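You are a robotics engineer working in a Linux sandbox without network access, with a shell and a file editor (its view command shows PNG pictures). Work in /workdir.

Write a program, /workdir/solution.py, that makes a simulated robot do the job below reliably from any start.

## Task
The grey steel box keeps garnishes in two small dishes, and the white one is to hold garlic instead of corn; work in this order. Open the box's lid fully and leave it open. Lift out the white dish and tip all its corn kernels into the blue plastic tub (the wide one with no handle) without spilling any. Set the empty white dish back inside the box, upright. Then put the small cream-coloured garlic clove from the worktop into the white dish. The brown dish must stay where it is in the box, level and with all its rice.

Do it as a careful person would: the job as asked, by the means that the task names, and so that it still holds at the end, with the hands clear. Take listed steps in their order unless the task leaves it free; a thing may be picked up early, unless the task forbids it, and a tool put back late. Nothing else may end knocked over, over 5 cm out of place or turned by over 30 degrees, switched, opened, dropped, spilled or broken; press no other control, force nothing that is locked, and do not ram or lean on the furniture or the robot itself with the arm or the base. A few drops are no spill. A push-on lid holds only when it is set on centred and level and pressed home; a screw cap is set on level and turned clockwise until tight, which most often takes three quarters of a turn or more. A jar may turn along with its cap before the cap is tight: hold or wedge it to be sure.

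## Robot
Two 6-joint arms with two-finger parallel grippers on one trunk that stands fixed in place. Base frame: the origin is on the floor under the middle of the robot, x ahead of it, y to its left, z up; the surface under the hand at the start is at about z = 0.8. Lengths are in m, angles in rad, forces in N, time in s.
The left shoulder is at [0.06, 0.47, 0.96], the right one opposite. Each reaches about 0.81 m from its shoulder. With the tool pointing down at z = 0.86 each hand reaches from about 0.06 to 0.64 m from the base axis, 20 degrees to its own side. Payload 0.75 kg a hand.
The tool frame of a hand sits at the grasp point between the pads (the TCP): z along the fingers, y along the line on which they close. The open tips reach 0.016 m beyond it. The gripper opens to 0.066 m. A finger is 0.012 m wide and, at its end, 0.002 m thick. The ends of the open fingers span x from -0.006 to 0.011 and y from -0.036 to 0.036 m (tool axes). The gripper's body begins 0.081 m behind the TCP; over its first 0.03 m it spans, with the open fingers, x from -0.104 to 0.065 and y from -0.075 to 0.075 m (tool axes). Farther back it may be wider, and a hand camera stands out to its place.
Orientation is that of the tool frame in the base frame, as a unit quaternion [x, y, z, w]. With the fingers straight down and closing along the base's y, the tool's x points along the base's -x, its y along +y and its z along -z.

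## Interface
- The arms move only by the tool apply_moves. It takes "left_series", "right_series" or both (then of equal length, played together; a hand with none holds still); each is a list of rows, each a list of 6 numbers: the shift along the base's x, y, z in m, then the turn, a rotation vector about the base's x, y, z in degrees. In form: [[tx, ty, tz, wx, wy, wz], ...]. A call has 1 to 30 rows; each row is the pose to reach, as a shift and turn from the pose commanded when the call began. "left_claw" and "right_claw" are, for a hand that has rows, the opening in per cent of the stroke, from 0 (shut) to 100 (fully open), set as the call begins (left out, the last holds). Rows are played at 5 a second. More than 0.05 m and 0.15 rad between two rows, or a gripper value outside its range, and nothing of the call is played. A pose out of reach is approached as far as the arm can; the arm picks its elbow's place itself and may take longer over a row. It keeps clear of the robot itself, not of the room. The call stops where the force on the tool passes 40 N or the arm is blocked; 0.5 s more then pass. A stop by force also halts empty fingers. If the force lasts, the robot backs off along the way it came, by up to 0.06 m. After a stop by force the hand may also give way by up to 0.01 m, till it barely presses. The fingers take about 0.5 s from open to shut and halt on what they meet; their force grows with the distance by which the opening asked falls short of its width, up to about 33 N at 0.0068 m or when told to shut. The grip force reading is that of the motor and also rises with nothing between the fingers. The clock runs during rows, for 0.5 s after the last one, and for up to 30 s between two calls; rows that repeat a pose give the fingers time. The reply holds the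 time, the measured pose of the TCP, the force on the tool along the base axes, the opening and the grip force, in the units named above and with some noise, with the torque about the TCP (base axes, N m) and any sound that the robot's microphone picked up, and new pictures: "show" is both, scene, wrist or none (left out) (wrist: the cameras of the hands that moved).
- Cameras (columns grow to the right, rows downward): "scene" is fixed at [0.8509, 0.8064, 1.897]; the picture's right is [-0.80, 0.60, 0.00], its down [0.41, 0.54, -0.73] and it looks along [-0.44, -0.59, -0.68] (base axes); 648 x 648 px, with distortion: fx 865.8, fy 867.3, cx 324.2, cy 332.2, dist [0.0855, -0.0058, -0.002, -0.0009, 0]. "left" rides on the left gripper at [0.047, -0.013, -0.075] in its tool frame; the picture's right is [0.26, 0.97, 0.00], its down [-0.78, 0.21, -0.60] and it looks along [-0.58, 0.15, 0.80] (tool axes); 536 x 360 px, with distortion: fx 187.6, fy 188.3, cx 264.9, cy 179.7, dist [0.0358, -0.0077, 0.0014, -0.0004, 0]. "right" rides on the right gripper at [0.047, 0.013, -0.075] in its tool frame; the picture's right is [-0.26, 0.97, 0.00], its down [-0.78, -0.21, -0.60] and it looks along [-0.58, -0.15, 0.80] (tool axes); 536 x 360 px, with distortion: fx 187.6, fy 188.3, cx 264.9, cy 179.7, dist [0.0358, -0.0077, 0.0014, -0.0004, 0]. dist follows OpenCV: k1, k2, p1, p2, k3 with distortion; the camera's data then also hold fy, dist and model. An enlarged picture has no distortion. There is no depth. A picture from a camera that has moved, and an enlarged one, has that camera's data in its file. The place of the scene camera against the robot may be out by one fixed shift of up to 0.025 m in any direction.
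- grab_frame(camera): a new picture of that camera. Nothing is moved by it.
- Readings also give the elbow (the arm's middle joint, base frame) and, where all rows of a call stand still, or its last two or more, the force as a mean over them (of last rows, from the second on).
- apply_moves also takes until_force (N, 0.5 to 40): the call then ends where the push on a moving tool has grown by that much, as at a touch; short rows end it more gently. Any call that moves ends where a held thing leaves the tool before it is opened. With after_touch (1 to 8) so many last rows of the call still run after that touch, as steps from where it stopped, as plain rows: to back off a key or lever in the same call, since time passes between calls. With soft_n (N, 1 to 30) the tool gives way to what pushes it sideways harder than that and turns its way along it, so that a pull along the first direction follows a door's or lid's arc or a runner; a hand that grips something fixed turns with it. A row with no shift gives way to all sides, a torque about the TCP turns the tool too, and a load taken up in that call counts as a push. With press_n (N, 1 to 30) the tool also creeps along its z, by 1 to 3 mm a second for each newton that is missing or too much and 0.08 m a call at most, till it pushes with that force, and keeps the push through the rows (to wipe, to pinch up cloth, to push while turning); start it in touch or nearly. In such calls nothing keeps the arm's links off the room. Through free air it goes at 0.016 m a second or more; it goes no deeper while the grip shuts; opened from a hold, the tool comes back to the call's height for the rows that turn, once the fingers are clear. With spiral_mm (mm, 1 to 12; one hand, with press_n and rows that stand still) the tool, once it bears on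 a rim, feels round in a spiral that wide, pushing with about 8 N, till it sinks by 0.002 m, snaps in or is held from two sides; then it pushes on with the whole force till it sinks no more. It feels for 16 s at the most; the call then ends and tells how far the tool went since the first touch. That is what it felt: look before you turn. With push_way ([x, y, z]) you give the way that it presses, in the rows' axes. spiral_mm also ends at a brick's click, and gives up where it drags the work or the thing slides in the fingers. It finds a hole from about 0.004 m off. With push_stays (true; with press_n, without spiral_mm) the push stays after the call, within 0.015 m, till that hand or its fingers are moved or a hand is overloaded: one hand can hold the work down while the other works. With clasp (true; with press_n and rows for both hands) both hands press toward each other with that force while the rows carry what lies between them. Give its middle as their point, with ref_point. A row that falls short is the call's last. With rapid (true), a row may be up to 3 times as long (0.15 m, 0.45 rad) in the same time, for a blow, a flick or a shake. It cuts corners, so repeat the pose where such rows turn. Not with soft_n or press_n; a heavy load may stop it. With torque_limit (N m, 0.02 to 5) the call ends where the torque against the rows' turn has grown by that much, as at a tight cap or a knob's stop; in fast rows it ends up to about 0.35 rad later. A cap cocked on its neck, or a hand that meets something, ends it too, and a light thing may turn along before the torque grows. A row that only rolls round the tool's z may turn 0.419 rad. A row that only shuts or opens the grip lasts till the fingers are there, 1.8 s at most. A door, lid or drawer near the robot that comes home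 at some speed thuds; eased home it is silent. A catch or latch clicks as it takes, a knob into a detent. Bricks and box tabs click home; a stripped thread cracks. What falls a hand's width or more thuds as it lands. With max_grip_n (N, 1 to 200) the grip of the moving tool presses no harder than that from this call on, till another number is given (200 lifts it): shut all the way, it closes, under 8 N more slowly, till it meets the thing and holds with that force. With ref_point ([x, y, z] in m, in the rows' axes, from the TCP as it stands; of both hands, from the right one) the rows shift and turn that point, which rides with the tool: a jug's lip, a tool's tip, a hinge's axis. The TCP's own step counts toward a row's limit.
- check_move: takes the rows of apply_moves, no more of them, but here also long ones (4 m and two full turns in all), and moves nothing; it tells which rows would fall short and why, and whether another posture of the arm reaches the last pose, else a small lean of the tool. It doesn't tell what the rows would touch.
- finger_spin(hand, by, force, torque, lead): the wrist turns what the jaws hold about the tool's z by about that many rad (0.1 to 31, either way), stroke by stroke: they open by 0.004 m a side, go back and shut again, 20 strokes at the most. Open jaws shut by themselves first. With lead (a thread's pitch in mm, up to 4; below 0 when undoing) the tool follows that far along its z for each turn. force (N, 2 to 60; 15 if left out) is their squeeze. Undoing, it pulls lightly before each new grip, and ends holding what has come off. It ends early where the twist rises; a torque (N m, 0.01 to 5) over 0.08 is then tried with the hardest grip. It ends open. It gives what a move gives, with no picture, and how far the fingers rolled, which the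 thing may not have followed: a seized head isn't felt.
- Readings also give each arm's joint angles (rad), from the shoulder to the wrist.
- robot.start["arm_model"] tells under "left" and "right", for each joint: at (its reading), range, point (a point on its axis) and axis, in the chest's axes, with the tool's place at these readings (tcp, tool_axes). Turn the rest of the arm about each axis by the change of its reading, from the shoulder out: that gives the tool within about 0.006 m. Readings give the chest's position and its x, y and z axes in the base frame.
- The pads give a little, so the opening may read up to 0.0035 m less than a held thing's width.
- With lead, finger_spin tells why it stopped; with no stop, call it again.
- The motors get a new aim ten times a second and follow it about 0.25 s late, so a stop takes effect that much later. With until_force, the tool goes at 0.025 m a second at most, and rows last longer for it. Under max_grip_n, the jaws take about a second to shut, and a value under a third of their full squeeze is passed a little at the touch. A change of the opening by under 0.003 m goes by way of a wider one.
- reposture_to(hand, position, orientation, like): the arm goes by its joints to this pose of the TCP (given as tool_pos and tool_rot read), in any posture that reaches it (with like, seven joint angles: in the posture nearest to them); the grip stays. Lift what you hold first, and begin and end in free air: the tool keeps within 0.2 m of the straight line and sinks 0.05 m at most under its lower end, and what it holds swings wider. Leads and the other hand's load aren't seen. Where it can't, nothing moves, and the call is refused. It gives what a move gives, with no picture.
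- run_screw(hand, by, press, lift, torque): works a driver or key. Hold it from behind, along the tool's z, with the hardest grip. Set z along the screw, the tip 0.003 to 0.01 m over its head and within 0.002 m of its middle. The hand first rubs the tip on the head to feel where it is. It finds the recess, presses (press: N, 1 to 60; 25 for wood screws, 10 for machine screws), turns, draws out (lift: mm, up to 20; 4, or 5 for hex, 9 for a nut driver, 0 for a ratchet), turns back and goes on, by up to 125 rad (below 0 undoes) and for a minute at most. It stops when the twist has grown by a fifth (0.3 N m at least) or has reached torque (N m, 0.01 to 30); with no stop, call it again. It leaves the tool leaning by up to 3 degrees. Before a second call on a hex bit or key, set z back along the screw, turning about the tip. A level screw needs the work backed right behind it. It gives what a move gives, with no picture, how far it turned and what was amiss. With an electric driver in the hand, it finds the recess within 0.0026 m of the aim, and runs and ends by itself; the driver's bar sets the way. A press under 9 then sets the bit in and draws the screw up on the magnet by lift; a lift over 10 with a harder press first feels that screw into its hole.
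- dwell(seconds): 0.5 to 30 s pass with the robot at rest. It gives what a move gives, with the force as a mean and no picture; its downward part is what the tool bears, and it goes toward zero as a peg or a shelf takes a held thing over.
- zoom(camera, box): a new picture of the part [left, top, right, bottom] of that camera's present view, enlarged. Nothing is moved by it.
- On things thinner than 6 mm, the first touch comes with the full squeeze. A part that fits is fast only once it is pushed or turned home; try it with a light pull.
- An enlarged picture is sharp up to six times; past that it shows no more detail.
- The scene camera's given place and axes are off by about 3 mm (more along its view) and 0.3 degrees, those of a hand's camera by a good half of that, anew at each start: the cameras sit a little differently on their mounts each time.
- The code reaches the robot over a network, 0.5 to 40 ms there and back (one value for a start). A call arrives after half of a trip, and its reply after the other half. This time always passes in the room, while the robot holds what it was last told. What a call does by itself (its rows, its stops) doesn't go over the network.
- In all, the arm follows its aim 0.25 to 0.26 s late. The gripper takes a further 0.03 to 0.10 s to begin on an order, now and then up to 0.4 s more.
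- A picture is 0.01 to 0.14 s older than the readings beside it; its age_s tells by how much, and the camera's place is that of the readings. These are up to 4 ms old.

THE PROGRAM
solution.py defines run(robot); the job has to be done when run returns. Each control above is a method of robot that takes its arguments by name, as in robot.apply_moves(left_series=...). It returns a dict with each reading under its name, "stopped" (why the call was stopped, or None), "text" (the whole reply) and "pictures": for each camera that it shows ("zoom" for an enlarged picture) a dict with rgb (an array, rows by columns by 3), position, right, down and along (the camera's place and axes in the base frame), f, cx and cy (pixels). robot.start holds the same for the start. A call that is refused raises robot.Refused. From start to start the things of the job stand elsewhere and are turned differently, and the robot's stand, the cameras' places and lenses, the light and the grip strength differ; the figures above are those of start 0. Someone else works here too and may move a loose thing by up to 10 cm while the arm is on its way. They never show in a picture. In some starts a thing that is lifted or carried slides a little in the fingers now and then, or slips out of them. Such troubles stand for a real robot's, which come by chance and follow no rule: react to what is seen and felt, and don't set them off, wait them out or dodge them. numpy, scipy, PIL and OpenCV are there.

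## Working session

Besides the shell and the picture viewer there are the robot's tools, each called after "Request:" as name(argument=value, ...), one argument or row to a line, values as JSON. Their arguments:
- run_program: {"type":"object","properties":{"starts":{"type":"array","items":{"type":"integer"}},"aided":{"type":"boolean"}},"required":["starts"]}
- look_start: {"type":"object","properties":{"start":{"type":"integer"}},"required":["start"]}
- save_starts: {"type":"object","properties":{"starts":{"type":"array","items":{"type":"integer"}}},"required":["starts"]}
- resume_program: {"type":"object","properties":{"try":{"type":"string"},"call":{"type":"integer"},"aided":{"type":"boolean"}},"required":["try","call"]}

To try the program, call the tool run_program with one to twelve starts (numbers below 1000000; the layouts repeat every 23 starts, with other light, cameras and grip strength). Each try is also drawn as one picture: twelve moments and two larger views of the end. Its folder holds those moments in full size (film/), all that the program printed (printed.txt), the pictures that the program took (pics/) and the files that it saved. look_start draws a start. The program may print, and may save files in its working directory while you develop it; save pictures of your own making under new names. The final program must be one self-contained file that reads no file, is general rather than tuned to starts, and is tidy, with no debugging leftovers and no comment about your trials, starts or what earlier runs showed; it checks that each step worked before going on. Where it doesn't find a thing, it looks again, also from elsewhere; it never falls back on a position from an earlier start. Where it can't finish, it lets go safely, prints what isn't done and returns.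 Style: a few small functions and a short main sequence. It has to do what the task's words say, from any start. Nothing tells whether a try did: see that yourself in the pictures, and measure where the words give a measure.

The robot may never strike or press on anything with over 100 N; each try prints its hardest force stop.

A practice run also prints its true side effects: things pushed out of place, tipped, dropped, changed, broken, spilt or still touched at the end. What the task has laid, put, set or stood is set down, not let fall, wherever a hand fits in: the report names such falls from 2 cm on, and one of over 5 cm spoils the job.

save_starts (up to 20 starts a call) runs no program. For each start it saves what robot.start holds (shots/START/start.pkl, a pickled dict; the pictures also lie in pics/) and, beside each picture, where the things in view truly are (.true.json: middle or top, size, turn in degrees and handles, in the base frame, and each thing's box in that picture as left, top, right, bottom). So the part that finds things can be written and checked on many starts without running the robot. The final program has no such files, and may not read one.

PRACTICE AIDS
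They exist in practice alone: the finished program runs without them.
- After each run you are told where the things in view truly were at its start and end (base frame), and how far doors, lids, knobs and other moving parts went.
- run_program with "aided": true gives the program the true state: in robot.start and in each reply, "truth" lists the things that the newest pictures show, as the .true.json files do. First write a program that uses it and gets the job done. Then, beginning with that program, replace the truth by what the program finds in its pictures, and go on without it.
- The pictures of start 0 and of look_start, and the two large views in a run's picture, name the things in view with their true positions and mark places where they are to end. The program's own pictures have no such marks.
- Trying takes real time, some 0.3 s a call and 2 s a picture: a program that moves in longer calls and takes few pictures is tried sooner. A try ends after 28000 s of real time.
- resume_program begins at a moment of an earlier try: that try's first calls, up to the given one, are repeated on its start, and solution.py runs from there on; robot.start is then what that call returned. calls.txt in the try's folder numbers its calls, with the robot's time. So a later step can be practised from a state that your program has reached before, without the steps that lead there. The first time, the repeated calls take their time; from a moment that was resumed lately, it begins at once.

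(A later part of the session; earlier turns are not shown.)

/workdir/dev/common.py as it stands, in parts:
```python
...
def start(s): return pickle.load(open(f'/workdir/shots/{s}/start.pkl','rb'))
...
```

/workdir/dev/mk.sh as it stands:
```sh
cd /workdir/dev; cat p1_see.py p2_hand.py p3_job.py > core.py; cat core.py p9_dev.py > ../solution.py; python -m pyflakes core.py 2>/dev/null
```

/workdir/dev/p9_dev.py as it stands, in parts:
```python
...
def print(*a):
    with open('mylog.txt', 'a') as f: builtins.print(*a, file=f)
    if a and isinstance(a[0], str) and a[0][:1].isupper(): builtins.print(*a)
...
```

Request:
run_program(
  starts=[260,261,262,263,264,265,266,267,268,269,270,271],
)

```text
start 260: the program ran to its end; ended at 254 s after 188 calls; force stops 0; side effects: none; picture: runs/050_start260/film.png
truly, at the start (base frame, m): cash box lid middle [0.429, -0.07, 0.873], turned to -0.0 degrees (shut 0.0, open 100.0); plastic tub middle [0.308, 0.249, 0.845], turned -85.0 degrees; garlic clove middle [0.278, 0.128, 0.807], turned -91.0 degrees; cash box hook middle [0.331, -0.081, 0.834], turned to 80.0 degrees (shut 0.0, open 80.0); cash box middle [0.43, -0.07, 0.832], turned -90.0 degrees; press lever middle [0.65, -0.05, 0.997], turned to 115.0 degrees (shut -14.0, open 115.0)
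truly, at the end (base frame, m): cash box lid middle [0.551, -0.07, 0.953], turned to 100.0 degrees (shut 0.0, open 100.0); dip dish middle [0.436, -0.009, 0.819], turned -81.0 degrees; plastic tub middle [0.308, 0.249, 0.845], turned -85.0 degrees; cash box top [0.438, -0.07, 0.804], turned -90.0 degrees; garlic clove middle [0.436, -0.006, 0.819], turned -93.0 degrees; dip dish middle [0.437, -0.13, 0.819], turned -90.0 degrees; plastic cup middle [0.57, -0.4, 0.854], turned -90.0 degrees; press plate middle [0.647, 0.265, 0.933], turned to 105.0 degrees (shut 0.0, open 105.0); cash box hook middle [0.338, -0.081, 0.834], turned to 80.0 degrees (shut 0.0, open 80.0); enamel mug middle [0.57, -0.54, 0.84], turned -70.0 degrees; cash box middle [0.438, -0.07, 0.832], turned -90.0 degrees; kitchen scale middle [0.63, 0.47, 0.809], turned -90.0 degrees
truly, parts that move: cash box lid turns from 0 (shut) to 100 (open) degrees: -0 at the start, -0 to 100 on the way, 100 at the end; cash box hook turns from 0 (shut) to 80 (open) degrees: 80 at the start, 80 to 80 on the way, 80 at the end; press lever turns from -14 (shut) to 115 (open) degrees: 115 at the start, 115 to 115 on the way, 115 at the end; press plate turns from 0 (shut) to 105 (open) degrees: 105 at the start, 105 to 105 on the way, 105 at the end; kitchen scale tare button slides from 0 (shut) to 2 (open) mm: -0 at the start, -0 to -0 on the way, -0 at the end

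start 261: the program ran to its end; ended at 244 s after 166 calls; force stops 0; side effects: none; picture: runs/050_start261/film.png
truly, at the start (base frame, m): cash box lid middle [0.429, -0.12, 0.873], turned to -0.0 degrees (shut 0.0, open 100.0); plastic tub middle [0.358, 0.152, 0.845], turned -93.0 degrees; garlic clove middle [0.252, 0.089, 0.807], turned 47.0 degrees; cash box hook middle [0.331, -0.131, 0.834], turned to 80.0 degrees (shut 0.0, open 80.0); cash box middle [0.43, -0.12, 0.832], turned -90.0 degrees; press lever middle [0.65, -0.1, 0.997], turned to 115.0 degrees (shut -14.0, open 115.0); press plate middle [0.647, 0.215, 0.933], turned to 105.0 degrees (shut 0.0, open 105.0)
truly, at the end (base frame, m): cash box lid middle [0.546, -0.122, 0.953], turned to 100.0 degrees (shut 0.0, open 100.0); dip dish middle [0.428, -0.061, 0.819], turned -82.0 degrees; plastic tub middle [0.358, 0.153, 0.845], turned -93.0 degrees; cash box top [0.432, -0.122, 0.804], turned -90.0 degrees; garlic clove middle [0.428, -0.064, 0.819], turned 10.0 degrees; dip dish middle [0.432, -0.182, 0.819], turned -90.0 degrees; cash box hook middle [0.333, -0.132, 0.834], turned to 80.0 degrees (shut 0.0, open 80.0); plastic cup middle [0.57, -0.45, 0.854], turned -90.0 degrees; cash box middle [0.432, -0.122, 0.832], turned -90.0 degrees; press plate middle [0.647, 0.215, 0.933], turned to 105.0 degrees (shut 0.0, open 105.0); enamel mug middle [0.57, -0.59, 0.84], turned -70.0 degrees; kitchen scale middle [0.63, 0.42, 0.809], turned -90.0 degrees
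truly, parts that move: cash box lid turns from 0 (shut) to 100 (open) degrees: -0 at the start, -0 to 100 on the way, 100 at the end; cash box hook turns from 0 (shut) to 80 (open) degrees: 80 at the start, 80 to 80 on the way, 80 at the end; press lever turns from -14 (shut) to 115 (open) degrees: 115 at the start, 115 to 115 on the way, 115 at the end; press plate turns from 0 (shut) to 105 (open) degrees: 105 at the start, 105 to 105 on the way, 105 at the end; kitchen scale tare button slides from 0 (shut) to 2 (open) mm: -0 at the start, -0 to -0 on the way, -0 at the end

start 262: the program ran to its end; ended at 230 s after 159 calls; force stops 0; side effects: none; picture: runs/050_start262/film.png
truly, at the start (base frame, m): cash box lid middle [0.429, -0.07, 0.873], turned to -0.0 degrees (shut 0.0, open 100.0); plastic tub middle [0.367, 0.228, 0.845], turned 58.0 degrees; garlic clove middle [0.283, 0.078, 0.807], turned 143.0 degrees; cash box hook middle [0.331, -0.081, 0.834], turned to 80.0 degrees (shut 0.0, open 80.0); cash box middle [0.43, -0.07, 0.832], turned -90.0 degrees; press lever middle [0.65, -0.05, 0.997], turned to 115.0 degrees (shut -14.0, open 115.0)
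truly, at the end (base frame, m): cash box lid middle [0.544, -0.073, 0.953], turned to 100.0 degrees (shut 0.0, open 100.0); dip dish middle [0.427, -0.014, 0.819], turned -82.0 degrees; plastic tub middle [0.367, 0.228, 0.845], turned 58.0 degrees; cash box top [0.43, -0.074, 0.804], turned -90.0 degrees; garlic clove middle [0.432, -0.014, 0.818], turned -173.0 degrees; dip dish middle [0.431, -0.134, 0.819], turned -90.0 degrees; plastic cup middle [0.57, -0.4, 0.854], turned -90.0 degrees; press plate middle [0.647, 0.265, 0.933], turned to 105.0 degrees (shut 0.0, open 105.0); cash box hook middle [0.331, -0.085, 0.834], turned to 80.0 degrees (shut 0.0, open 80.0); enamel mug middle [0.57, -0.54, 0.84], turned -70.0 degrees; cash box middle [0.43, -0.074, 0.832], turned -90.0 degrees; kitchen scale middle [0.63, 0.47, 0.809], turned -90.0 degrees
truly, parts that move: cash box lid turns from 0 (shut) to 100 (open) degrees: -0 at the start, -0 to 100 on the way, 100 at the end; cash box hook turns from 0 (shut) to 80 (open) degrees: 80 at the start, 80 to 80 on the way, 80 at the end; press lever turns from -14 (shut) to 115 (open) degrees: 115 at the start, 115 to 115 on the way, 115 at the end; press plate turns from 0 (shut) to 105 (open) degrees: 105 at the start, 105 to 105 on the way, 105 at the end; kitchen scale tare button slides from 0 (shut) to 2 (open) mm: -0 at the start, -0 to -0 on the way, -0 at the end

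start 263: the program ran to its end; ended at 267 s after 185 calls; force stops 0; side effects: none; picture: runs/050_start263/film.png
truly, at the start (base frame, m): cash box lid middle [0.429, -0.17, 0.873], turned to -0.0 degrees (shut 0.0, open 100.0); plastic tub middle [0.451, 0.193, 0.845], turned -93.0 degrees; garlic clove middle [0.253, 0.08, 0.807], turned -1.0 degrees; cash box hook middle [0.331, -0.181, 0.834], turned to 80.0 degrees (shut 0.0, open 80.0); cash box middle [0.43, -0.17, 0.832], turned -90.0 degrees; press lever middle [0.65, -0.15, 0.997], turned to 115.0 degrees (shut -14.0, open 115.0)
truly, at the end (base frame, m): cash box lid middle [0.544, -0.167, 0.953], turned to 100.0 degrees (shut 0.0, open 100.0); dip dish middle [0.434, -0.117, 0.819], turned -91.0 degrees; plastic tub middle [0.451, 0.193, 0.845], turned -93.0 degrees; cash box top [0.431, -0.169, 0.804], turned -89.0 degrees; garlic clove middle [0.435, -0.118, 0.819], turned 23.0 degrees; dip dish middle [0.431, -0.229, 0.819], turned -89.0 degrees; cash box hook middle [0.331, -0.181, 0.834], turned to 80.0 degrees (shut 0.0, open 80.0); cash box middle [0.431, -0.169, 0.832], turned -89.0 degrees; plastic cup middle [0.57, -0.5, 0.854], turned -90.0 degrees; press lever middle [0.65, -0.15, 0.997], turned to 115.0 degrees (shut -14.0, open 115.0); kitchen scale middle [0.63, 0.37, 0.809], turned -90.0 degrees; press plate middle [0.647, 0.165, 0.933], turned to 105.0 degrees (shut 0.0, open 105.0); enamel mug middle [0.57, -0.64, 0.84], turned -70.0 degrees
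truly, parts that move: cash box lid turns from 0 (shut) to 100 (open) degrees: -0 at the start, -0 to 100 on the way, 100 at the end; cash box hook turns from 0 (shut) to 80 (open) degrees: 80 at the start, 80 to 80 on the way, 80 at the end; press lever turns from -14 (shut) to 115 (open) degrees: 115 at the start, 115 to 115 on the way, 115 at the end; press plate turns from 0 (shut) to 105 (open) degrees: 105 at the start, 105 to 105 on the way, 105 at the end; kitchen scale tare button slides from 0 (shut) to 2 (open) mm: -0 at the start, -0 to -0 on the way, -0 at the end

start 264: the program ran to its end; ended at 221 s after 158 calls; force stops 0; side effects: none; picture: runs/050_start264/film.png
truly, at the start (base frame, m): cash box lid middle [0.429, -0.07, 0.873], turned to -0.0 degrees (shut 0.0, open 100.0); plastic tub middle [0.398, 0.319, 0.845], turned 39.0 degrees; garlic clove middle [0.32, 0.084, 0.807], turned -147.0 degrees; cash box hook middle [0.331, -0.081, 0.834], turned to 80.0 degrees (shut 0.0, open 80.0); cash box middle [0.43, -0.07, 0.832], turned -90.0 degrees; press lever middle [0.65, -0.05, 0.997], turned to 115.0 degrees (shut -14.0, open 115.0)
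truly, at the end (base frame, m): cash box lid middle [0.542, -0.071, 0.953], turned to 100.0 degrees (shut 0.0, open 100.0); dip dish middle [0.429, -0.014, 0.819], turned -80.0 degrees; plastic tub middle [0.398, 0.319, 0.845], turned 39.0 degrees; cash box top [0.429, -0.072, 0.804], turned -90.0 degrees; garlic clove middle [0.426, -0.012, 0.818], turned -178.0 degrees; dip dish middle [0.429, -0.132, 0.819], turned -89.0 degrees; plastic cup middle [0.57, -0.4, 0.854], turned -90.0 degrees; kitchen scale tare button middle [0.544, 0.415, 0.819], slid to -0.0 (shut 0.0, open 0.002); press plate middle [0.647, 0.265, 0.933], turned to 105.0 degrees (shut 0.0, open 105.0); cash box hook middle [0.33, -0.083, 0.834], turned to 80.0 degrees (shut 0.0, open 80.0); cash box middle [0.429, -0.072, 0.832], turned -90.0 degrees; kitchen scale middle [0.63, 0.47, 0.809], turned -90.0 degrees
truly, parts that move: cash box lid turns from 0 (shut) to 100 (open) degrees: -0 at the start, -0 to 100 on the way, 100 at the end; cash box hook turns from 0 (shut) to 80 (open) degrees: 80 at the start, 80 to 80 on the way, 80 at the end; press lever turns from -14 (shut) to 115 (open) degrees: 115 at the start, 115 to 115 on the way, 115 at the end; kitchen scale tare button slides from 0 (shut) to 2 (open) mm: -0 at the start, -0 to -0 on the way, -0 at the end; press plate turns from 0 (shut) to 105 (open) degrees: 105 at the start, 105 to 105 on the way, 105 at the end

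start 265: the program ran to its end; ended at 292 s after 201 calls; force stops 2, the hardest at 40 N; side effects: spare tub was pushed out of place; picture: runs/050_start265/film.png
truly, at the start (base frame, m): cash box lid middle [0.429, -0.17, 0.873], turned to -0.0 degrees (shut 0.0, open 100.0); plastic tub middle [0.374, 0.176, 0.845], turned -26.0 degrees; garlic clove middle [0.32, 0.0, 0.807], turned 30.0 degrees; cash box hook middle [0.331, -0.181, 0.834], turned to 80.0 degrees (shut 0.0, open 80.0); cash box middle [0.43, -0.17, 0.832], turned -90.0 degrees; press lever middle [0.65, -0.15, 0.997], turned to 115.0 degrees (shut -14.0, open 115.0); press plate middle [0.647, 0.165, 0.933], turned to 105.0 degrees (shut 0.0, open 105.0)
truly, at the end (base frame, m): cash box lid middle [0.546, -0.171, 0.953], turned to 100.0 degrees (shut 0.0, open 100.0); dip dish middle [0.429, -0.128, 0.819], turned -94.0 degrees; plastic tub middle [0.359, 0.264, 0.845], turned 12.0 degrees; cash box top [0.433, -0.172, 0.804], turned -90.0 degrees; garlic clove middle [0.427, -0.126, 0.819], turned 89.0 degrees; dip dish middle [0.433, -0.232, 0.819], turned -90.0 degrees; cash box hook middle [0.333, -0.183, 0.834], turned to 80.0 degrees (shut 0.0, open 80.0); cash box middle [0.433, -0.172, 0.832], turned -90.0 degrees; plastic cup middle [0.57, -0.5, 0.854], turned -90.0 degrees; kitchen scale tare button middle [0.544, 0.315, 0.819], slid to -0.0 (shut 0.0, open 0.002); press lever middle [0.65, -0.15, 0.997], turned to 115.0 degrees (shut -14.0, open 115.0); enamel mug middle [0.57, -0.64, 0.84], turned -70.0 degrees
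truly, parts that move: cash box lid turns from 0 (shut) to 100 (open) degrees: -0 at the start, -0 to 100 on the way, 100 at the end; cash box hook turns from 0 (shut) to 80 (open) degrees: 80 at the start, 80 to 80 on the way, 80 at the end; press lever turns from -14 (shut) to 115 (open) degrees: 115 at the start, 115 to 115 on the way, 115 at the end; press plate turns from 0 (shut) to 105 (open) degrees: 105 at the start, 105 to 105 on the way, 105 at the end; kitchen scale tare button slides from 0 (shut) to 2 (open) mm: -0 at the start, -0 to -0 on the way, -0 at the end
Trouble: what the left hand held slipped out

start 266: the program ran to its end; ended at 279 s after 196 calls; force stops 0; side effects: none; picture: runs/050_start266/film.png
truly, at the start (base frame, m): cash box lid middle [0.429, -0.07, 0.873], turned to -0.0 degrees (shut 0.0, open 100.0); plastic tub middle [0.437, 0.161, 0.845], turned 32.0 degrees; garlic clove middle [0.262, 0.003, 0.807], turned 32.0 degrees; cash box hook middle [0.331, -0.081, 0.834], turned to 80.0 degrees (shut 0.0, open 80.0); cash box middle [0.43, -0.07, 0.832], turned -90.0 degrees; press lever middle [0.65, -0.05, 0.997], turned to 115.0 degrees (shut -14.0, open 115.0)
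truly, at the end (base frame, m): cash box lid middle [0.543, -0.067, 0.953], turned to 100.0 degrees (shut 0.0, open 100.0); dip dish middle [0.425, -0.012, 0.819], turned -96.0 degrees; plastic tub middle [0.437, 0.161, 0.845], turned 32.0 degrees; cash box top [0.43, -0.068, 0.804], turned -90.0 degrees; garlic clove middle [0.424, -0.012, 0.819], turned 78.0 degrees; dip dish middle [0.431, -0.128, 0.819], turned -90.0 degrees; plastic cup middle [0.57, -0.4, 0.854], turned -90.0 degrees; kitchen scale tare button middle [0.544, 0.415, 0.819], slid to -0.0 (shut 0.0, open 0.002); press plate middle [0.647, 0.265, 0.933], turned to 105.0 degrees (shut 0.0, open 105.0); cash box hook middle [0.331, -0.08, 0.834], turned to 80.0 degrees (shut 0.0, open 80.0); enamel mug middle [0.57, -0.54, 0.84], turned -70.0 degrees; cash box middle [0.43, -0.068, 0.832], turned -90.0 degrees; kitchen scale middle [0.63, 0.47, 0.809], turned -90.0 degrees
truly, parts that move: cash box lid turns from 0 (shut) to 100 (open) degrees: -0 at the start, -0 to 100 on the way, 100 at the end; cash box hook turns from 0 (shut) to 80 (open) degrees: 80 at the start, 80 to 80 on the way, 80 at the end; press lever turns from -14 (shut) to 115 (open) degrees: 115 at the start, 115 to 115 on the way, 115 at the end; kitchen scale tare button slides from 0 (shut) to 2 (open) mm: -0 at the start, -0 to -0 on the way, -0 at the end; press plate turns from 0 (shut) to 105 (open) degrees: 105 at the start, 105 to 105 on the way, 105 at the end
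Trouble: what the right hand held slipped out

start 267: the program ran to its end; ended at 403 s after 228 calls; force stops 0; side effects: none; picture: runs/050_start267/film.png
truly, at the start (base frame, m): cash box lid middle [0.479, -0.12, 0.873], turned to -0.0 degrees (shut 0.0, open 100.0); plastic tub middle [0.414, 0.251, 0.845], turned 60.0 degrees; garlic clove middle [0.34, 0.011, 0.807], turned 62.0 degrees; cash box hook middle [0.381, -0.131, 0.834], turned to 80.0 degrees (shut 0.0, open 80.0); cash box middle [0.48, -0.12, 0.832], turned -90.0 degrees
truly, at the end (base frame, m): cash box lid middle [0.598, -0.12, 0.953], turned to 100.0 degrees (shut 0.0, open 100.0); dip dish middle [0.485, -0.063, 0.819], turned -86.0 degrees; plastic tub middle [0.414, 0.251, 0.845], turned 60.0 degrees; cash box top [0.485, -0.119, 0.804], turned -90.0 degrees; garlic clove middle [0.416, -0.143, 0.81], turned 153.0 degrees; dip dish middle [0.484, -0.18, 0.819], turned -90.0 degrees; cash box hook middle [0.385, -0.129, 0.834], turned to 80.0 degrees (shut 0.0, open 80.0); kitchen scale tare button middle [0.594, 0.365, 0.819], slid to -0.0 (shut 0.0, open 0.002); cash box middle [0.485, -0.119, 0.832], turned -90.0 degrees
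truly, parts that move: cash box lid turns from 0 (shut) to 100 (open) degrees: -0 at the start, -0 to 100 on the way, 100 at the end; cash box hook turns from 0 (shut) to 80 (open) degrees: 80 at the start, 80 to 80 on the way, 80 at the end; press lever turns from -14 (shut) to 115 (open) degrees: 115 at the start, 115 to 115 on the way, 115 at the end; press plate turns from 0 (shut) to 105 (open) degrees: 105 at the start, 105 to 105 on the way, 105 at the end; kitchen scale tare button slides from 0 (shut) to 2 (open) mm: -0 at the start, -0 to -0 on the way, -0 at the end
Trouble: what the right hand held slipped out
Trouble: the garlic was not found
Trouble: the garlic was not found
Trouble: the garlic was not found
Trouble: the garlic was not found
Trouble: the garlic was not found
Trouble: the garlic was not found
Trouble: the garlic was not found
Not done: put the garlic into the white dish; check for spilt corn

start 268: the program ran to its end; ended at 237 s after 160 calls; force stops 0; side effects: none; picture: runs/050_start268/film.png
truly, at the start (base frame, m): cash box lid middle [0.429, -0.17, 0.873], turned to -0.0 degrees (shut 0.0, open 100.0); plastic tub middle [0.32, 0.188, 0.845], turned -143.0 degrees; garlic clove middle [0.325, -0.006, 0.807], turned 134.0 degrees; cash box hook middle [0.331, -0.181, 0.834], turned to 80.0 degrees (shut 0.0, open 80.0); cash box middle [0.43, -0.17, 0.832], turned -90.0 degrees; press lever middle [0.65, -0.15, 0.997], turned to 115.0 degrees (shut -14.0, open 115.0); kitchen scale tare button middle [0.544, 0.315, 0.819], slid to -0.0 (shut 0.0, open 0.002)
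truly, at the end (base frame, m): cash box lid middle [0.544, -0.169, 0.953], turned to 100.0 degrees (shut 0.0, open 100.0); dip dish middle [0.432, -0.119, 0.819], turned -90.0 degrees; plastic tub middle [0.32, 0.188, 0.845], turned -143.0 degrees; cash box top [0.43, -0.17, 0.804], turned -90.0 degrees; garlic clove middle [0.434, -0.121, 0.818], turned 174.0 degrees; dip dish middle [0.43, -0.23, 0.819], turned -90.0 degrees; cash box hook middle [0.331, -0.181, 0.834], turned to 80.0 degrees (shut 0.0, open 80.0); cash box middle [0.43, -0.17, 0.832], turned -90.0 degrees; plastic cup middle [0.57, -0.5, 0.854], turned -90.0 degrees; press lever middle [0.65, -0.15, 0.997], turned to 115.0 degrees (shut -14.0, open 115.0); kitchen scale middle [0.63, 0.37, 0.809], turned -90.0 degrees; press plate middle [0.647, 0.165, 0.933], turned to 105.0 degrees (shut 0.0, open 105.0); enamel mug middle [0.57, -0.64, 0.84], turned -70.0 degrees
truly, parts that move: cash box lid turns from 0 (shut) to 100 (open) degrees: -0 at the start, -0 to 100 on the way, 100 at the end; cash box hook turns from 0 (shut) to 80 (open) degrees: 80 at the start, 80 to 80 on the way, 80 at the end; press lever turns from -14 (shut) to 115 (open) degrees: 115 at the start, 115 to 115 on the way, 115 at the end; kitchen scale tare button slides from 0 (shut) to 2 (open) mm: -0 at the start, -0 to -0 on the way, -0 at the end; press plate turns from 0 (shut) to 105 (open) degrees: 105 at the start, 105 to 105 on the way, 105 at the end

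start 269: the program ran to its end; ended at 249 s after 161 calls; force stops 0; side effects: none; picture: runs/050_start269/film.png
truly, at the start (base frame, m): cash box lid middle [0.429, -0.12, 0.873], turned to -0.0 degrees (shut 0.0, open 100.0); plastic tub middle [0.434, 0.171, 0.845], turned -60.0 degrees; garlic clove middle [0.303, -0.099, 0.807], turned -74.0 degrees; cash box hook middle [0.331, -0.131, 0.834], turned to 80.0 degrees (shut 0.0, open 80.0); cash box middle [0.43, -0.12, 0.832], turned -90.0 degrees; press lever middle [0.65, -0.1, 0.997], turned to 115.0 degrees (shut -14.0, open 115.0); press plate middle [0.647, 0.215, 0.933], turned to 105.0 degrees (shut 0.0, open 105.0)
truly, at the end (base frame, m): cash box lid middle [0.541, -0.121, 0.953], turned to 100.0 degrees (shut 0.0, open 100.0); dip dish middle [0.42, -0.075, 0.819], turned -93.0 degrees; plastic tub middle [0.434, 0.171, 0.845], turned -60.0 degrees; cash box top [0.428, -0.122, 0.804], turned -89.0 degrees; garlic clove middle [0.425, -0.072, 0.819], turned -162.0 degrees; dip dish middle [0.428, -0.182, 0.819], turned -89.0 degrees; cash box hook middle [0.329, -0.134, 0.834], turned to 80.0 degrees (shut 0.0, open 80.0); kitchen scale tare button middle [0.544, 0.365, 0.819], slid to -0.0 (shut 0.0, open 0.002); plastic cup middle [0.57, -0.45, 0.854], turned -90.0 degrees; cash box middle [0.428, -0.122, 0.832], turned -89.0 degrees; press plate middle [0.647, 0.215, 0.933], turned to 105.0 degrees (shut 0.0, open 105.0); enamel mug middle [0.57, -0.59, 0.84], turned -70.0 degrees; kitchen scale middle [0.63, 0.42, 0.809], turned -90.0 degrees
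truly, parts that move: cash box lid turns from 0 (shut) to 100 (open) degrees: -0 at the start, -0 to 100 on the way, 100 at the end; cash box hook turns from 0 (shut) to 80 (open) degrees: 80 at the start, 80 to 80 on the way, 80 at the end; press lever turns from -14 (shut) to 115 (open) degrees: 115 at the start, 115 to 115 on the way, 115 at the end; press plate turns from 0 (shut) to 105 (open) degrees: 105 at the start, 105 to 105 on the way, 105 at the end; kitchen scale tare button slides from 0 (shut) to 2 (open) mm: -0 at the start, -0 to -0 on the way, -0 at the end

start 270: the program ran to its end; ended at 221 s after 157 calls; force stops 0; side effects: none; picture: runs/050_start270/film.png
truly, at the start (base frame, m): cash box lid middle [0.429, -0.07, 0.873], turned to -0.0 degrees (shut 0.0, open 100.0); plastic tub middle [0.331, 0.301, 0.845], turned -51.0 degrees; garlic clove middle [0.328, 0.102, 0.807], turned 99.0 degrees; cash box hook middle [0.331, -0.081, 0.834], turned to 80.0 degrees (shut 0.0, open 80.0); cash box middle [0.43, -0.07, 0.832], turned -90.0 degrees; press lever middle [0.65, -0.05, 0.997], turned to 115.0 degrees (shut -14.0, open 115.0)
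truly, at the end (base frame, m): cash box lid middle [0.543, -0.072, 0.953], turned to 100.0 degrees (shut 0.0, open 100.0); dip dish middle [0.431, -0.014, 0.819], turned -80.0 degrees; plastic tub middle [0.331, 0.301, 0.845], turned -51.0 degrees; cash box top [0.43, -0.073, 0.804], turned -90.0 degrees; garlic clove middle [0.438, -0.021, 0.818], turned 89.0 degrees; dip dish middle [0.43, -0.132, 0.819], turned -90.0 degrees; plastic cup middle [0.57, -0.4, 0.854], turned -90.0 degrees; kitchen scale tare button middle [0.544, 0.415, 0.819], slid to -0.0 (shut 0.0, open 0.002); press plate middle [0.647, 0.265, 0.933], turned to 105.0 degrees (shut 0.0, open 105.0); cash box hook middle [0.33, -0.084, 0.834], turned to 80.0 degrees (shut 0.0, open 80.0); enamel mug middle [0.57, -0.54, 0.84], turned -70.0 degrees; cash box middle [0.43, -0.073, 0.832], turned -90.0 degrees; kitchen scale middle [0.63, 0.47, 0.809], turned -90.0 degrees
truly, parts that move: cash box lid turns from 0 (shut) to 100 (open) degrees: -0 at the start, -0 to 100 on the way, 100 at the end; cash box hook turns from 0 (shut) to 80 (open) degrees: 80 at the start, 80 to 80 on the way, 80 at the end; press lever turns from -14 (shut) to 115 (open) degrees: 115 at the start, 115 to 115 on the way, 115 at the end; press plate turns from 0 (shut) to 105 (open) degrees: 105 at the start, 105 to 105 on the way, 105 at the end; kitchen scale tare button slides from 0 (shut) to 2 (open) mm: -0 at the start, -0 to -0 on the way, -0 at the end

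start 271: the program ran to its end; ended at 480 s after 381 calls; force stops 0; side effects: none; picture: runs/050_start271/film.png
truly, at the start (base frame, m): cash box lid middle [0.429, -0.07, 0.873], turned to -0.0 degrees (shut 0.0, open 100.0); plastic tub middle [0.339, 0.264, 0.845], turned 45.0 degrees; garlic clove middle [0.275, 0.055, 0.807], turned -106.0 degrees; cash box hook middle [0.331, -0.081, 0.834], turned to 80.0 degrees (shut 0.0, open 80.0); cash box middle [0.43, -0.07, 0.832], turned -90.0 degrees; press plate middle [0.647, 0.265, 0.933], turned to 105.0 degrees (shut 0.0, open 105.0); press lever middle [0.65, -0.05, 0.997], turned to 115.0 degrees (shut -14.0, open 115.0)
truly, at the end (base frame, m): cash box lid middle [0.543, -0.072, 0.953], turned to 100.0 degrees (shut 0.0, open 100.0); dip dish middle [0.428, -0.017, 0.819], turned -83.0 degrees; plastic tub middle [0.339, 0.264, 0.845], turned 45.0 degrees; cash box top [0.43, -0.072, 0.804], turned -90.0 degrees; garlic clove middle [0.446, -0.011, 0.819], turned -57.0 degrees; dip dish middle [0.43, -0.133, 0.819], turned -90.0 degrees; press plate middle [0.647, 0.265, 0.933], turned to 105.0 degrees (shut 0.0, open 105.0); cash box hook middle [0.331, -0.084, 0.834], turned to 80.0 degrees (shut 0.0, open 80.0); enamel mug middle [0.57, -0.54, 0.84], turned -70.0 degrees; cash box middle [0.43, -0.072, 0.832], turned -90.0 degrees; kitchen scale middle [0.63, 0.47, 0.809], turned -90.0 degrees
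truly, parts that move: cash box lid turns from 0 (shut) to 100 (open) degrees: -0 at the start, -0 to 100 on the way, 100 at the end; cash box hook turns from 0 (shut) to 80 (open) degrees: 80 at the start, 80 to 80 on the way, 80 at the end; press plate turns from 0 (shut) to 105 (open) degrees: 105 at the start, 105 to 105 on the way, 105 at the end; press lever turns from -14 (shut) to 115 (open) degrees: 115 at the start, 115 to 115 on the way, 115 at the end; kitchen scale tare button slides from 0 (shut) to 2 (open) mm: -0 at the start, -0 to -0 on the way, -0 at the end
Trouble: the garlic is no longer where it was
Trouble: the fingers did not get round the garlic
Trouble: the fingers did not get round the garlic
Trouble: what the right hand held slipped out
```

```bash
cd /workdir; ls runs/050_start265 runs/050_start265/pics | head -80; sed -n 1,200p runs/050_start265/calls.txt | cut -c1-170 | sed -n 28,120p
```

```text
runs/050_start265:
calls.txt
film
film.png
pics
printed.txt
solution.py

runs/050_start265/pics:
000_left.json
000_left.png
000_right.json
000_right.png
000_scene.json
000_scene.png
005_left.json
005_left.png
008_left.json
008_left.png
012_right.json
012_right.png
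015_right.json
015_right.png
040_left.json
040_left.png
043_left.json
043_left.png
045_left.json
045_left.png
048_left.json
048_left.png
049_left.json
049_left.png
051_left.json
051_left.png
060_left.json
060_left.png
068_left.json
068_left.png
083_left.json
083_left.png
095_left.json
095_left.png
098_left.json
098_left.png
100_left.json
100_left.png
102_left.json
102_left.png
103_left.json
103_left.png
107_left.json
107_left.png
117_left.json
117_left.png
125_left.json
125_left.png
155_left.json
155_left.png
156_left.json
156_left.png
158_left.json
158_left.png
159_left.json
159_left.png
162_left.json
162_left.png
163_left.json
163_left.png
165_left.json
165_left.png
167_left.json
167_left.png
172_right.json
172_right.png
174_right.json
174_right.png
183_right.json
183_right.png
189_right.json
28 53.9 s apply_moves
29 55.4 s apply_moves
30 59.2 s apply_moves
31 59.2 s grab_frame
32 61.1 s apply_moves
33 61.2 s grab_frame
34 64.9 s apply_moves
35 65.0 s grab_frame
36 69.1 s apply_moves
37 69.1 s grab_frame
38 69.8 s grab_frame
39 73.9 s apply_moves
40 73.9 s grab_frame
41 75.4 s apply_moves
42 76.2 s apply_moves
43 76.9 s apply_moves
44 77.7 s apply_moves
45 78.4 s apply_moves
46 79.2 s apply_moves
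47 79.9 s apply_moves
48 79.9 s grab_frame
49 81.4 s apply_moves
50 82.2 s apply_moves
51 82.9 s apply_moves
52 83.7 s apply_moves
53 84.4 s apply_moves
54 85.2 s apply_moves
55 85.2 s grab_frame
56 86.7 s apply_moves
57 87.4 s apply_moves
58 88.2 s apply_moves
59 88.9 s apply_moves
60 89.6 s apply_moves
61 90.4 s apply_moves
62 92.1 s apply_moves
63 95.1 s apply_moves
64 96.1 s apply_moves
65 97.2 s apply_moves
66 101.4 s apply_moves
67 101.4 s grab_frame
68 104.8 s apply_moves
69 108.7 s apply_moves
70 112.4 s apply_moves
71 115.5 s apply_moves
72 119.6 s apply_moves
73 120.8 s apply_moves
74 123.1 s apply_moves
75 125.0 s apply_moves
76 125.1 s grab_frame
77 129.1 s apply_moves
78 129.1 s grab_frame
79 132.3 s apply_moves
80 132.4 s grab_frame
81 135.4 s apply_moves
82 135.4 s grab_frame
83 136.4 s grab_frame
84 142.5 s apply_moves
85 143.3 s apply_moves
86 143.3 s grab_frame
87 144.1 s apply_moves
88 144.9 s apply_moves
89 145.6 s apply_moves
90 146.4 s apply_moves
91 147.1 s apply_moves
92 147.9 s apply_moves
93 148.6 s apply_moves
94 149.4 s apply_moves
95 149.4 s grab_frame
96 150.2 s apply_moves
97 150.9 s apply_moves
98 151.7 s apply_moves
99 152.4 s apply_moves
100 153.2 s apply_moves
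101 153.9 s apply_moves
102 154.0 s grab_frame
103 154.8 s apply_moves
104 155.5 s apply_moves
105 156.3 s apply_moves
106 157.0 s apply_moves
107 157.8 s apply_moves
108 158.5 s apply_moves
109 160.3 s apply_moves
110 163.2 s apply_moves
111 166.9 s apply_moves
112 167.6 s apply_moves
113 168.4 s apply_moves
114 169.1 s apply_moves
115 169.9 s apply_moves
116 170.6 s apply_moves
117 171.3 s apply_moves
118 172.1 s apply_moves
119 172.8 s apply_moves
120 173.7 s apply_moves
```

View /workdir/runs/050_start265/film.png

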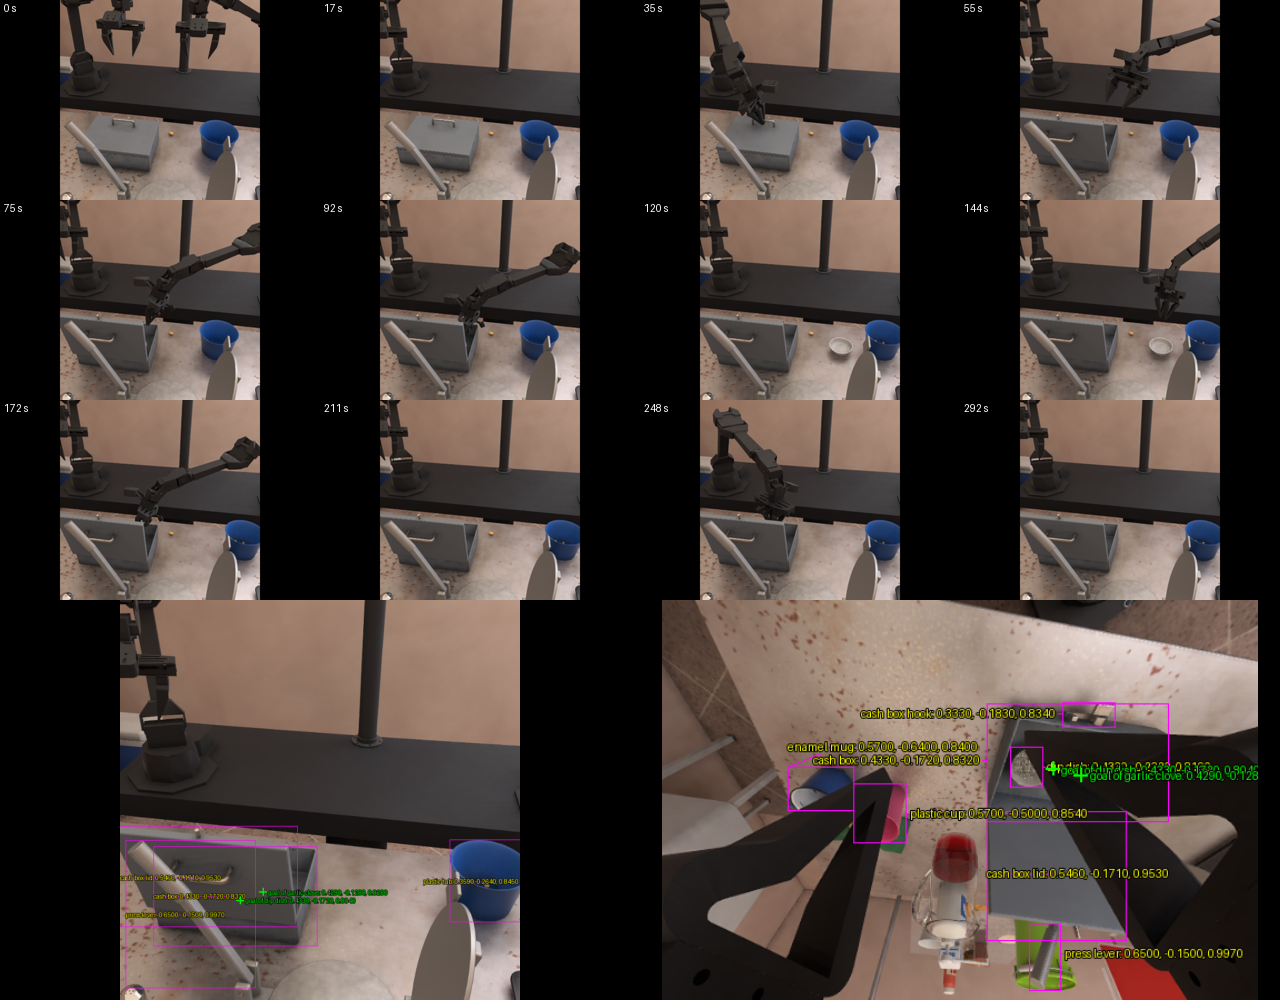

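```bash
cd /workdir/dev; cat p9_dev.py; cat res.sh; cat lib1.py | head -70; cat ../runs/050_start265/printed.txt | head; ls ../runs/050_start265/film
```

```text
# ================= dev wrapper
import pickle, builtins, traceback
np.set_printoptions(precision=4, suppress=True, linewidth=200)
def print(*a):
    with open('mylog.txt', 'a') as f: builtins.print(*a, file=f)
    if a and isinstance(a[0], str) and a[0][:1].isupper(): builtins.print(*a)
class Rec:
    def __init__(s, robot):
        s.r = robot; s.log = [('start', {}, robot.start)]; s.start = robot.start; s.Refused = robot.Refused
    def __getattr__(s, n):
        def f(**k):
            rep = getattr(s.r, n)(**k); s.log.append((n, k, rep)); _S['n'] = len(s.log)-1; _S['rep'] = rep; return rep
        return f
    def save(s):
        out = []
        for n, k, rep in s.log:
            rep = dict(rep); rep['pictures'] = {c: {a: b for a, b in p.items() if a != 'rgb'} for c, p in (rep.get('pictures') or {}).items()}
            out.append((n, k, rep))
        pickle.dump(out, open('log.pkl', 'wb')); pickle.dump(_S['finds'], open('finds.pkl', 'wb'))
_S = {'n': 0, 'finds': []}
_run, _move, _find, _look = run, Hand.move, View.find, Hand.look
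def _m(s, *p, **k):
    try: return _move(s, *p, **k)
    finally:
        r = _S['rep']
        print(_S['n'], s.side[0], 't%.0f' % r['t'], 'to', np.round(p[-1][:3], 4), np.round(p[-1][3:]), 'err', ((s.position-p[-1][:3])*1000).round(1), 'F', np.round(r[s.side+'_ft_force']), 'w', s.width, r['stopped'] or '', 'REACH '+r['text'].split('out of reach')[1][:150] if 'out of reach' in r['text'] else '')
def _l(s, *a):
    v = _look(s, *a); v.n = _S['n']; v.white = s.white; v.side = s.side; v.truth = _S['rep'].get('truth'); v.last = None
    v.im = (np.exp(v.tone+s.white)-4).clip(0, 255).astype(np.uint8); v.im[~v.free] //= 2
    cv2.imwrite('v%03d.jpg' % v.n, v.im[:240, :, ::-1]); return v
def _f(v, thing, near, within, *a, **k):
    v.last = None; r = _find(v, thing, near, within, *a, **k)
    if v.last: cv2.polylines(v.im, [cv2.convexHull(np.int32(np.clip(v.pixels(v.last[2]), -3000, 3000)*16))], True, (0, 255, 0) if r is not None else (255, 0, 0), 1, cv2.LINE_AA, 4)
    cv2.imwrite('v%03d.jpg' % v.n, v.im[:240, :, ::-1])
    nm = {'the box': 'cash box', 'the tub': 'plastic tub', 'the garlic': 'garlic clove'}.get(thing.name, 'dip dish')
    T = [np.r_[t['centre'][:2], t['foot_top_z'][0]] for t in (v.truth or []) if t['name'] == nm and 'centre' in t]
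    e = None if r is None or not T else (min((r[:3]-t for t in T), key=norm)*1000).round(1)
    print('  see', v.n, v.side[0], thing.name, r, 'vs truth', e, v.last and np.round([v.last[0], *(v.last[1] or (0,0))], 2).tolist())
    _S['finds'].append(dict(n=v.n, thing=thing.name, near=near, within=within, r=r, white=v.white, free=np.packbits(v.free), tcp=v.tcp, side=v.side))
    return r
_fit, _con = View.fit, View.contrast
def _ft(v, *a):
    r = _fit(v, *a); v.pts = r[1]; return r
def _c(v, total, points):
    m = _con(v, total, points)
    if points is getattr(v, 'pts', None): v.last = (0, m, points)
    return m
View.fit, View.contrast = _ft, _c
_best, _ya = best_of, View.yellow_area
def best_of(options, what):
    if options: m = max(options, key=lambda o: o[0]); print('best', what, round(m[0]*1000, 1), [m[1][0].side]+[np.round(x, 3) for x in m[1][1:]] if isinstance(m[1], tuple) else np.round(m[1], 3))
    return _best(options, what)
def _y(v, d, m):
    a = _ya(v, d, m); print('yellow', round(a*1e6)); return a
View.yellow_area = _y
_glide, _grip, _play = Hand.glide, Hand.grip, Hand.play
def _p(s, rows, **k):
    p0 = s.pose[:3]-s.position
    r = _play(s, rows, **k); _S.setdefault('steps', []).append(((s.position-rows[-1][:3]+p0)*1000).round().astype(int).tolist())
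    if r[1]: print('Stop', _S['n'], r[1][:62]) if 0 else print('stop', _S['n'], r[1][:70])
    return r
def _g(s, pose, **k):
    _S['steps'] = []; r = _glide(s, pose, **k)
    print(_S['n'], s.side[0], 'glide', np.round(pose[:3], 4), 'err', ((s.position-pose[:3])*1000).round(1), 'w', s.width, str(_S['steps']).replace(' ', '').replace('],[', ' ')); return r
def _gr(s, o, **k):
    p = s.position; _grip(s, o, **k); print(_S['n'], s.side[0], 'grip', round(o, 3), 'w', s.width, 'moved', ((s.position-p)*1000).round(1))
Hand.glide, Hand.grip, Hand.play = _g, _gr, _p
np.set_printoptions(legacy="1.25")
Hand.move, View.find, Hand.look = _m, _f, _l
_RESUME = None
def run(robot):
    robot = Rec(robot)
    if _RESUME:
        global open_lid
        robot.start = dict(robot.start, arm_model={s: {'point': [0, [.06, y, 0]]} for s, y in (('left', .47), ('right', -.47))})
        robot.start['chest position'] = [0, 0, .96]
        _S['rep'] = robot.start
        def open_lid(left, right, job):
            job.box = np.array([0, -1, 0, _RESUME[3]]); note_home(job, np.array(_RESUME))
        _init = Hand.__init__
        def init(s, robot, side):
            _init(s, robot, side); h, p, r = s.rotation.as_euler('ZYZ', degrees=True)
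            if side == 'left' and p < 175 and abs(r-40) > 90: h, p, r = h+180, 360-p, (r+360) % 360-180
            h -= 360*np.round((h-r+60)/360); s.pose = np.r_[s.position, h, 180-p, r]
        Hand.__init__ = init
        if len(_RESUME) > 4:
            h = Hand(robot, 'left'); h.move(h.pose + _RESUME[4]); del _RESUME[4:]
            robot.start = dict(robot.start, **{k: v for k, v in _S['rep'].items() if k.startswith('left')})
    try: _run(robot)
    except Exception: builtins.print(traceback.format_exc()[-700:])
    finally: robot.save()
sh /workdir/dev/mk.sh; sed -i "s/^_RESUME = None/_RESUME = $1/" /workdir/solution.py
from common import *
import os
exec(open('/workdir/dev/core.py').read())
np.set_printoptions(precision=3,suppress=True,linewidth=200)
class Run:
    """Rebuilds the views of a logged run."""
    def __init__(s,d):
        s.d=d if d[0]=='/' else '/workdir/runs/'+d
        s.L=pickle.load(open(s.d+'/log.pkl','rb'));s.F=pickle.load(open(s.d+'/finds.pkl','rb'))
        s.files={}
        for side in('left','right'):
            fs=sorted(glob.glob(f'{s.d}/pics/*_{side}.png'))
            ns=[i for i,(n,k,r) in enumerate(s.L) if side in r['pictures']]
            s.files.update({(n,side):f for n,f in zip(ns,fs)})
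    def view(s,f,white=None):
        p=loadpic(s.files[f['n'],f['side']]);v=View(p,f['tcp'],[])
        v.free=np.unpackbits(f['free']).reshape(360,536)>0;v.rgb=p['rgb']
        if white is not None: v.tone-=white
        return v
    def white(s,side):
        return s.view([f for f in s.F if f['side']==side][0]).worktop_tone()
    def truth(s,n,name):
        return [t for t in s.L[n][2].get('truth',[]) if t['name']==name and 'centre' in t]
def runs(pat): return [Run(d) for d in sorted(glob.glob('/workdir/runs/'+pat),key=lambda d:int(d.split('start')[1]))]
Trouble: what the left hand held slipped out
00_0s.png
01_17s.png
02_35s.png
03_55s.png
04_75s.png
05_92s.png
06_120s.png
07_144s.png
08_172s.png
09_211s.png
10_248s.png
11_292s.png
```

```bash
cd /workdir; cat > solution.py <<'E'
def run(robot):
    print(robot.start["text"][:900] if "text" in robot.start else None)
    r = robot.grab_frame(camera="scene")
    for t in r.get("truth") or []:
        if t["name"] in ("plastic tub", "dip dish"): print(t)
    robot.grab_frame(camera="left")
E
```

```text
(no output)
```

Request:
resume_program(
  try="050_start265",
  call=68,
  aided=true,
)

```text
start 265: the program ran to its end; ended at 106 s after 2 calls; force stops 1, the hardest at 40 N; side effects: dish tipped; spilled 1 ml, and the words allow no drop; dish is still touched; picture: runs/051_start265/film.png
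truly, at the start (base frame, m): cash box lid middle [0.429, -0.17, 0.873], turned to -0.0 degrees (shut 0.0, open 100.0); plastic tub middle [0.374, 0.176, 0.845], turned -26.0 degrees; garlic clove middle [0.32, 0.0, 0.807], turned 30.0 degrees; cash box hook middle [0.331, -0.181, 0.834], turned to 80.0 degrees (shut 0.0, open 80.0); cash box middle [0.43, -0.17, 0.832], turned -90.0 degrees; press lever middle [0.65, -0.15, 0.997], turned to 115.0 degrees (shut -14.0, open 115.0); press plate middle [0.647, 0.165, 0.933], turned to 105.0 degrees (shut 0.0, open 105.0)
truly, at the end (base frame, m): cash box lid middle [0.545, -0.176, 0.953], turned to 100.0 degrees (shut 0.0, open 100.0); dip dish middle [0.361, 0.335, 0.941], turned 146.0 degrees; plastic tub middle [0.374, 0.176, 0.845], turned -26.0 degrees; garlic clove middle [0.32, 0.0, 0.807], turned 30.0 degrees; dip dish middle [0.431, -0.235, 0.819], turned -90.0 degrees; cash box hook middle [0.333, -0.184, 0.834], turned to 80.0 degrees (shut 0.0, open 80.0); kitchen scale middle [0.63, 0.37, 0.809], turned -90.0 degrees; press plate middle [0.647, 0.165, 0.933], turned to 105.0 degrees (shut 0.0, open 105.0); cash box middle [0.432, -0.175, 0.832], turned -90.0 degrees; press lever middle [0.65, -0.15, 0.997], turned to 115.0 degrees (shut -14.0, open 115.0)
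truly, parts that move: cash box lid turns from 0 (shut) to 100 (open) degrees: -0 at the start, -0 to 100 on the way, 100 at the end; cash box hook turns from 0 (shut) to 80 (open) degrees: 80 at the start, 80 to 80 on the way, 80 at the end; press lever turns from -14 (shut) to 115 (open) degrees: 115 at the start, 115 to 115 on the way, 115 at the end; press plate turns from 0 (shut) to 105 (open) degrees: 105 at the start, 105 to 105 on the way, 105 at the end; kitchen scale tare button slides from 0 (shut) to 2 (open) mm: -0 at the start, -0 to -0 on the way, -0 at the end
t: 105.9
left_tool_pos: [0.3451, 0.3252, 0.9898]
left_tool_rot: [0.883, -0.101, 0.171, -0.426]
left_ft_force: [2.3, -1.4, 3.2]
left_wrist_torque: [-0.41, 0.07, -0.25]
left_grip_width: 0.0023
left_gripper_force: 25.2
left_joint angles: [0.946, 0.113, 0.0, 1.965, -0.826, 1.599, -2.211]
left_elbow: [0.1136, 0.3946, 1.2496]
right_tool_pos: [0.3005, -0.379, 1.1014]
right_tool_rot: [-0.174, 0.985, 0.006, -0.003]
right_ft_force: [-1.5, 0.9, -0.6]
right_wrist_torque: [0.1, -0.14, 0.0]
right_grip_width: 0.0247
right_gripper_force: 0.1
right_joint angles: [0.353, -0.326, 0.0, 1.772, 0.014, 1.702, 0.002]
right_elbow: [0.0226, -0.4836, 1.263]
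left joints allow a turn about the tool's z of: [0.698, -5.236]
chest position: [-0.0, 0.0, 0.9601]
chest axes: [[1.0, 0.0, 0.0], [0.0, 1.0, 0.0], [0.0, 0.0, 1.0]]
stops so far: 1, the hardest at 40 N
{'name': 'dip dish', 'centre': [0.361, 0.335, 0.941], 'size': [0.085, 0.083, 0.03], 'yaw': 147.0, 'tilt': 73, 'foot_top_z': [0.885, 0.997]}
{'name': 'plastic tub', 'centre': [0.374, 0.176, 0.845], 'size': [0.134, 0.131, 0.09], 'yaw': -26.0, 'tilt': 0, 'foot_top_z': [0.8, 0.89]}
```

Request:
resume_program(
  try="050_start265",
  call=70,
  aided=true,
)

```text
start 265: the program ran to its end; ended at 113 s after 2 calls; force stops 0; side effects: dish tipped; spilled 17 ml or g; spilled 17 ml, and the words allow no drop; something was spilt; picture: runs/052_start265/film.png
truly, at the start (base frame, m): cash box lid middle [0.429, -0.17, 0.873], turned to -0.0 degrees (shut 0.0, open 100.0); plastic tub middle [0.374, 0.176, 0.845], turned -26.0 degrees; garlic clove middle [0.32, 0.0, 0.807], turned 30.0 degrees; cash box hook middle [0.331, -0.181, 0.834], turned to 80.0 degrees (shut 0.0, open 80.0); cash box middle [0.43, -0.17, 0.832], turned -90.0 degrees; press lever middle [0.65, -0.15, 0.997], turned to 115.0 degrees (shut -14.0, open 115.0); press plate middle [0.647, 0.165, 0.933], turned to 105.0 degrees (shut 0.0, open 105.0)
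truly, at the end (base frame, m): cash box lid middle [0.545, -0.176, 0.953], turned to 100.0 degrees (shut 0.0, open 100.0); dip dish middle [0.356, 0.371, 0.817], turned -84.0 degrees; plastic tub middle [0.374, 0.176, 0.845], turned -26.0 degrees; garlic clove middle [0.32, 0.0, 0.807], turned 30.0 degrees; dip dish middle [0.431, -0.235, 0.819], turned -90.0 degrees; cash box hook middle [0.333, -0.184, 0.834], turned to 80.0 degrees (shut 0.0, open 80.0); kitchen scale middle [0.63, 0.37, 0.809], turned -90.0 degrees; press plate middle [0.647, 0.165, 0.933], turned to 105.0 degrees (shut 0.0, open 105.0); cash box middle [0.432, -0.175, 0.832], turned -90.0 degrees; press lever middle [0.65, -0.15, 0.997], turned to 115.0 degrees (shut -14.0, open 115.0)
truly, parts that move: cash box lid turns from 0 (shut) to 100 (open) degrees: -0 at the start, -0 to 100 on the way, 100 at the end; cash box hook turns from 0 (shut) to 80 (open) degrees: 80 at the start, 80 to 80 on the way, 80 at the end; press lever turns from -14 (shut) to 115 (open) degrees: 115 at the start, 115 to 115 on the way, 115 at the end; press plate turns from 0 (shut) to 105 (open) degrees: 105 at the start, 105 to 105 on the way, 105 at the end
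t: 113.3
left_tool_pos: [0.349, 0.3333, 0.9879]
left_tool_rot: [0.983, -0.148, -0.045, -0.101]
left_ft_force: [5.1, -3.3, 5.2]
left_wrist_torque: [0.13, 0.33, 0.03]
left_grip_width: 0.0
left_gripper_force: 19.1
left_joint angles: [0.538, 0.002, 0.0, 1.829, -0.154, 1.471, -2.878]
left_elbow: [0.1116, 0.4396, 1.2586]
right_tool_pos: [0.3004, -0.379, 1.1013]
right_tool_rot: [-0.174, 0.985, 0.006, -0.004]
right_ft_force: [-1.3, 1.1, -0.2]
right_wrist_torque: [0.07, -0.09, 0.0]
right_grip_width: 0.0247
right_gripper_force: 0.1
right_joint angles: [0.353, -0.326, 0.0, 1.772, 0.012, 1.702, 0.002]
right_elbow: [0.0226, -0.4836, 1.263]
left joints allow a turn about the tool's z of: [0.175, -5.934]
chest position: [-0.0, 0.0, 0.9601]
chest axes: [[1.0, 0.0, 0.0], [0.0, 1.0, 0.0], [0.0, 0.0, 1.0]]
heard: thud
stops so far: 1, the hardest at 40 N
stopped in row 15 (left hand): the held thing left t
{'name': 'dip dish', 'centre': [0.355, 0.368, 0.817], 'size': [0.085, 0.083, 0.03], 'yaw': -90.0, 'tilt': 179, 'foot_top_z': [0.801, 0.833]}
{'name': 'plastic tub', 'centre': [0.374, 0.176, 0.845], 'size': [0.134, 0.131, 0.09], 'yaw': -26.0, 'tilt': 0, 'foot_top_z': [0.8, 0.89]}
{'name': 'dip dish', 'centre': [0.431, -0.235, 0.819], 'size': [0.085, 0.083, 0.03], 'yaw': -90.0, 'tilt': 0, 'foot_top_z': [0.804, 0.834]}
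```

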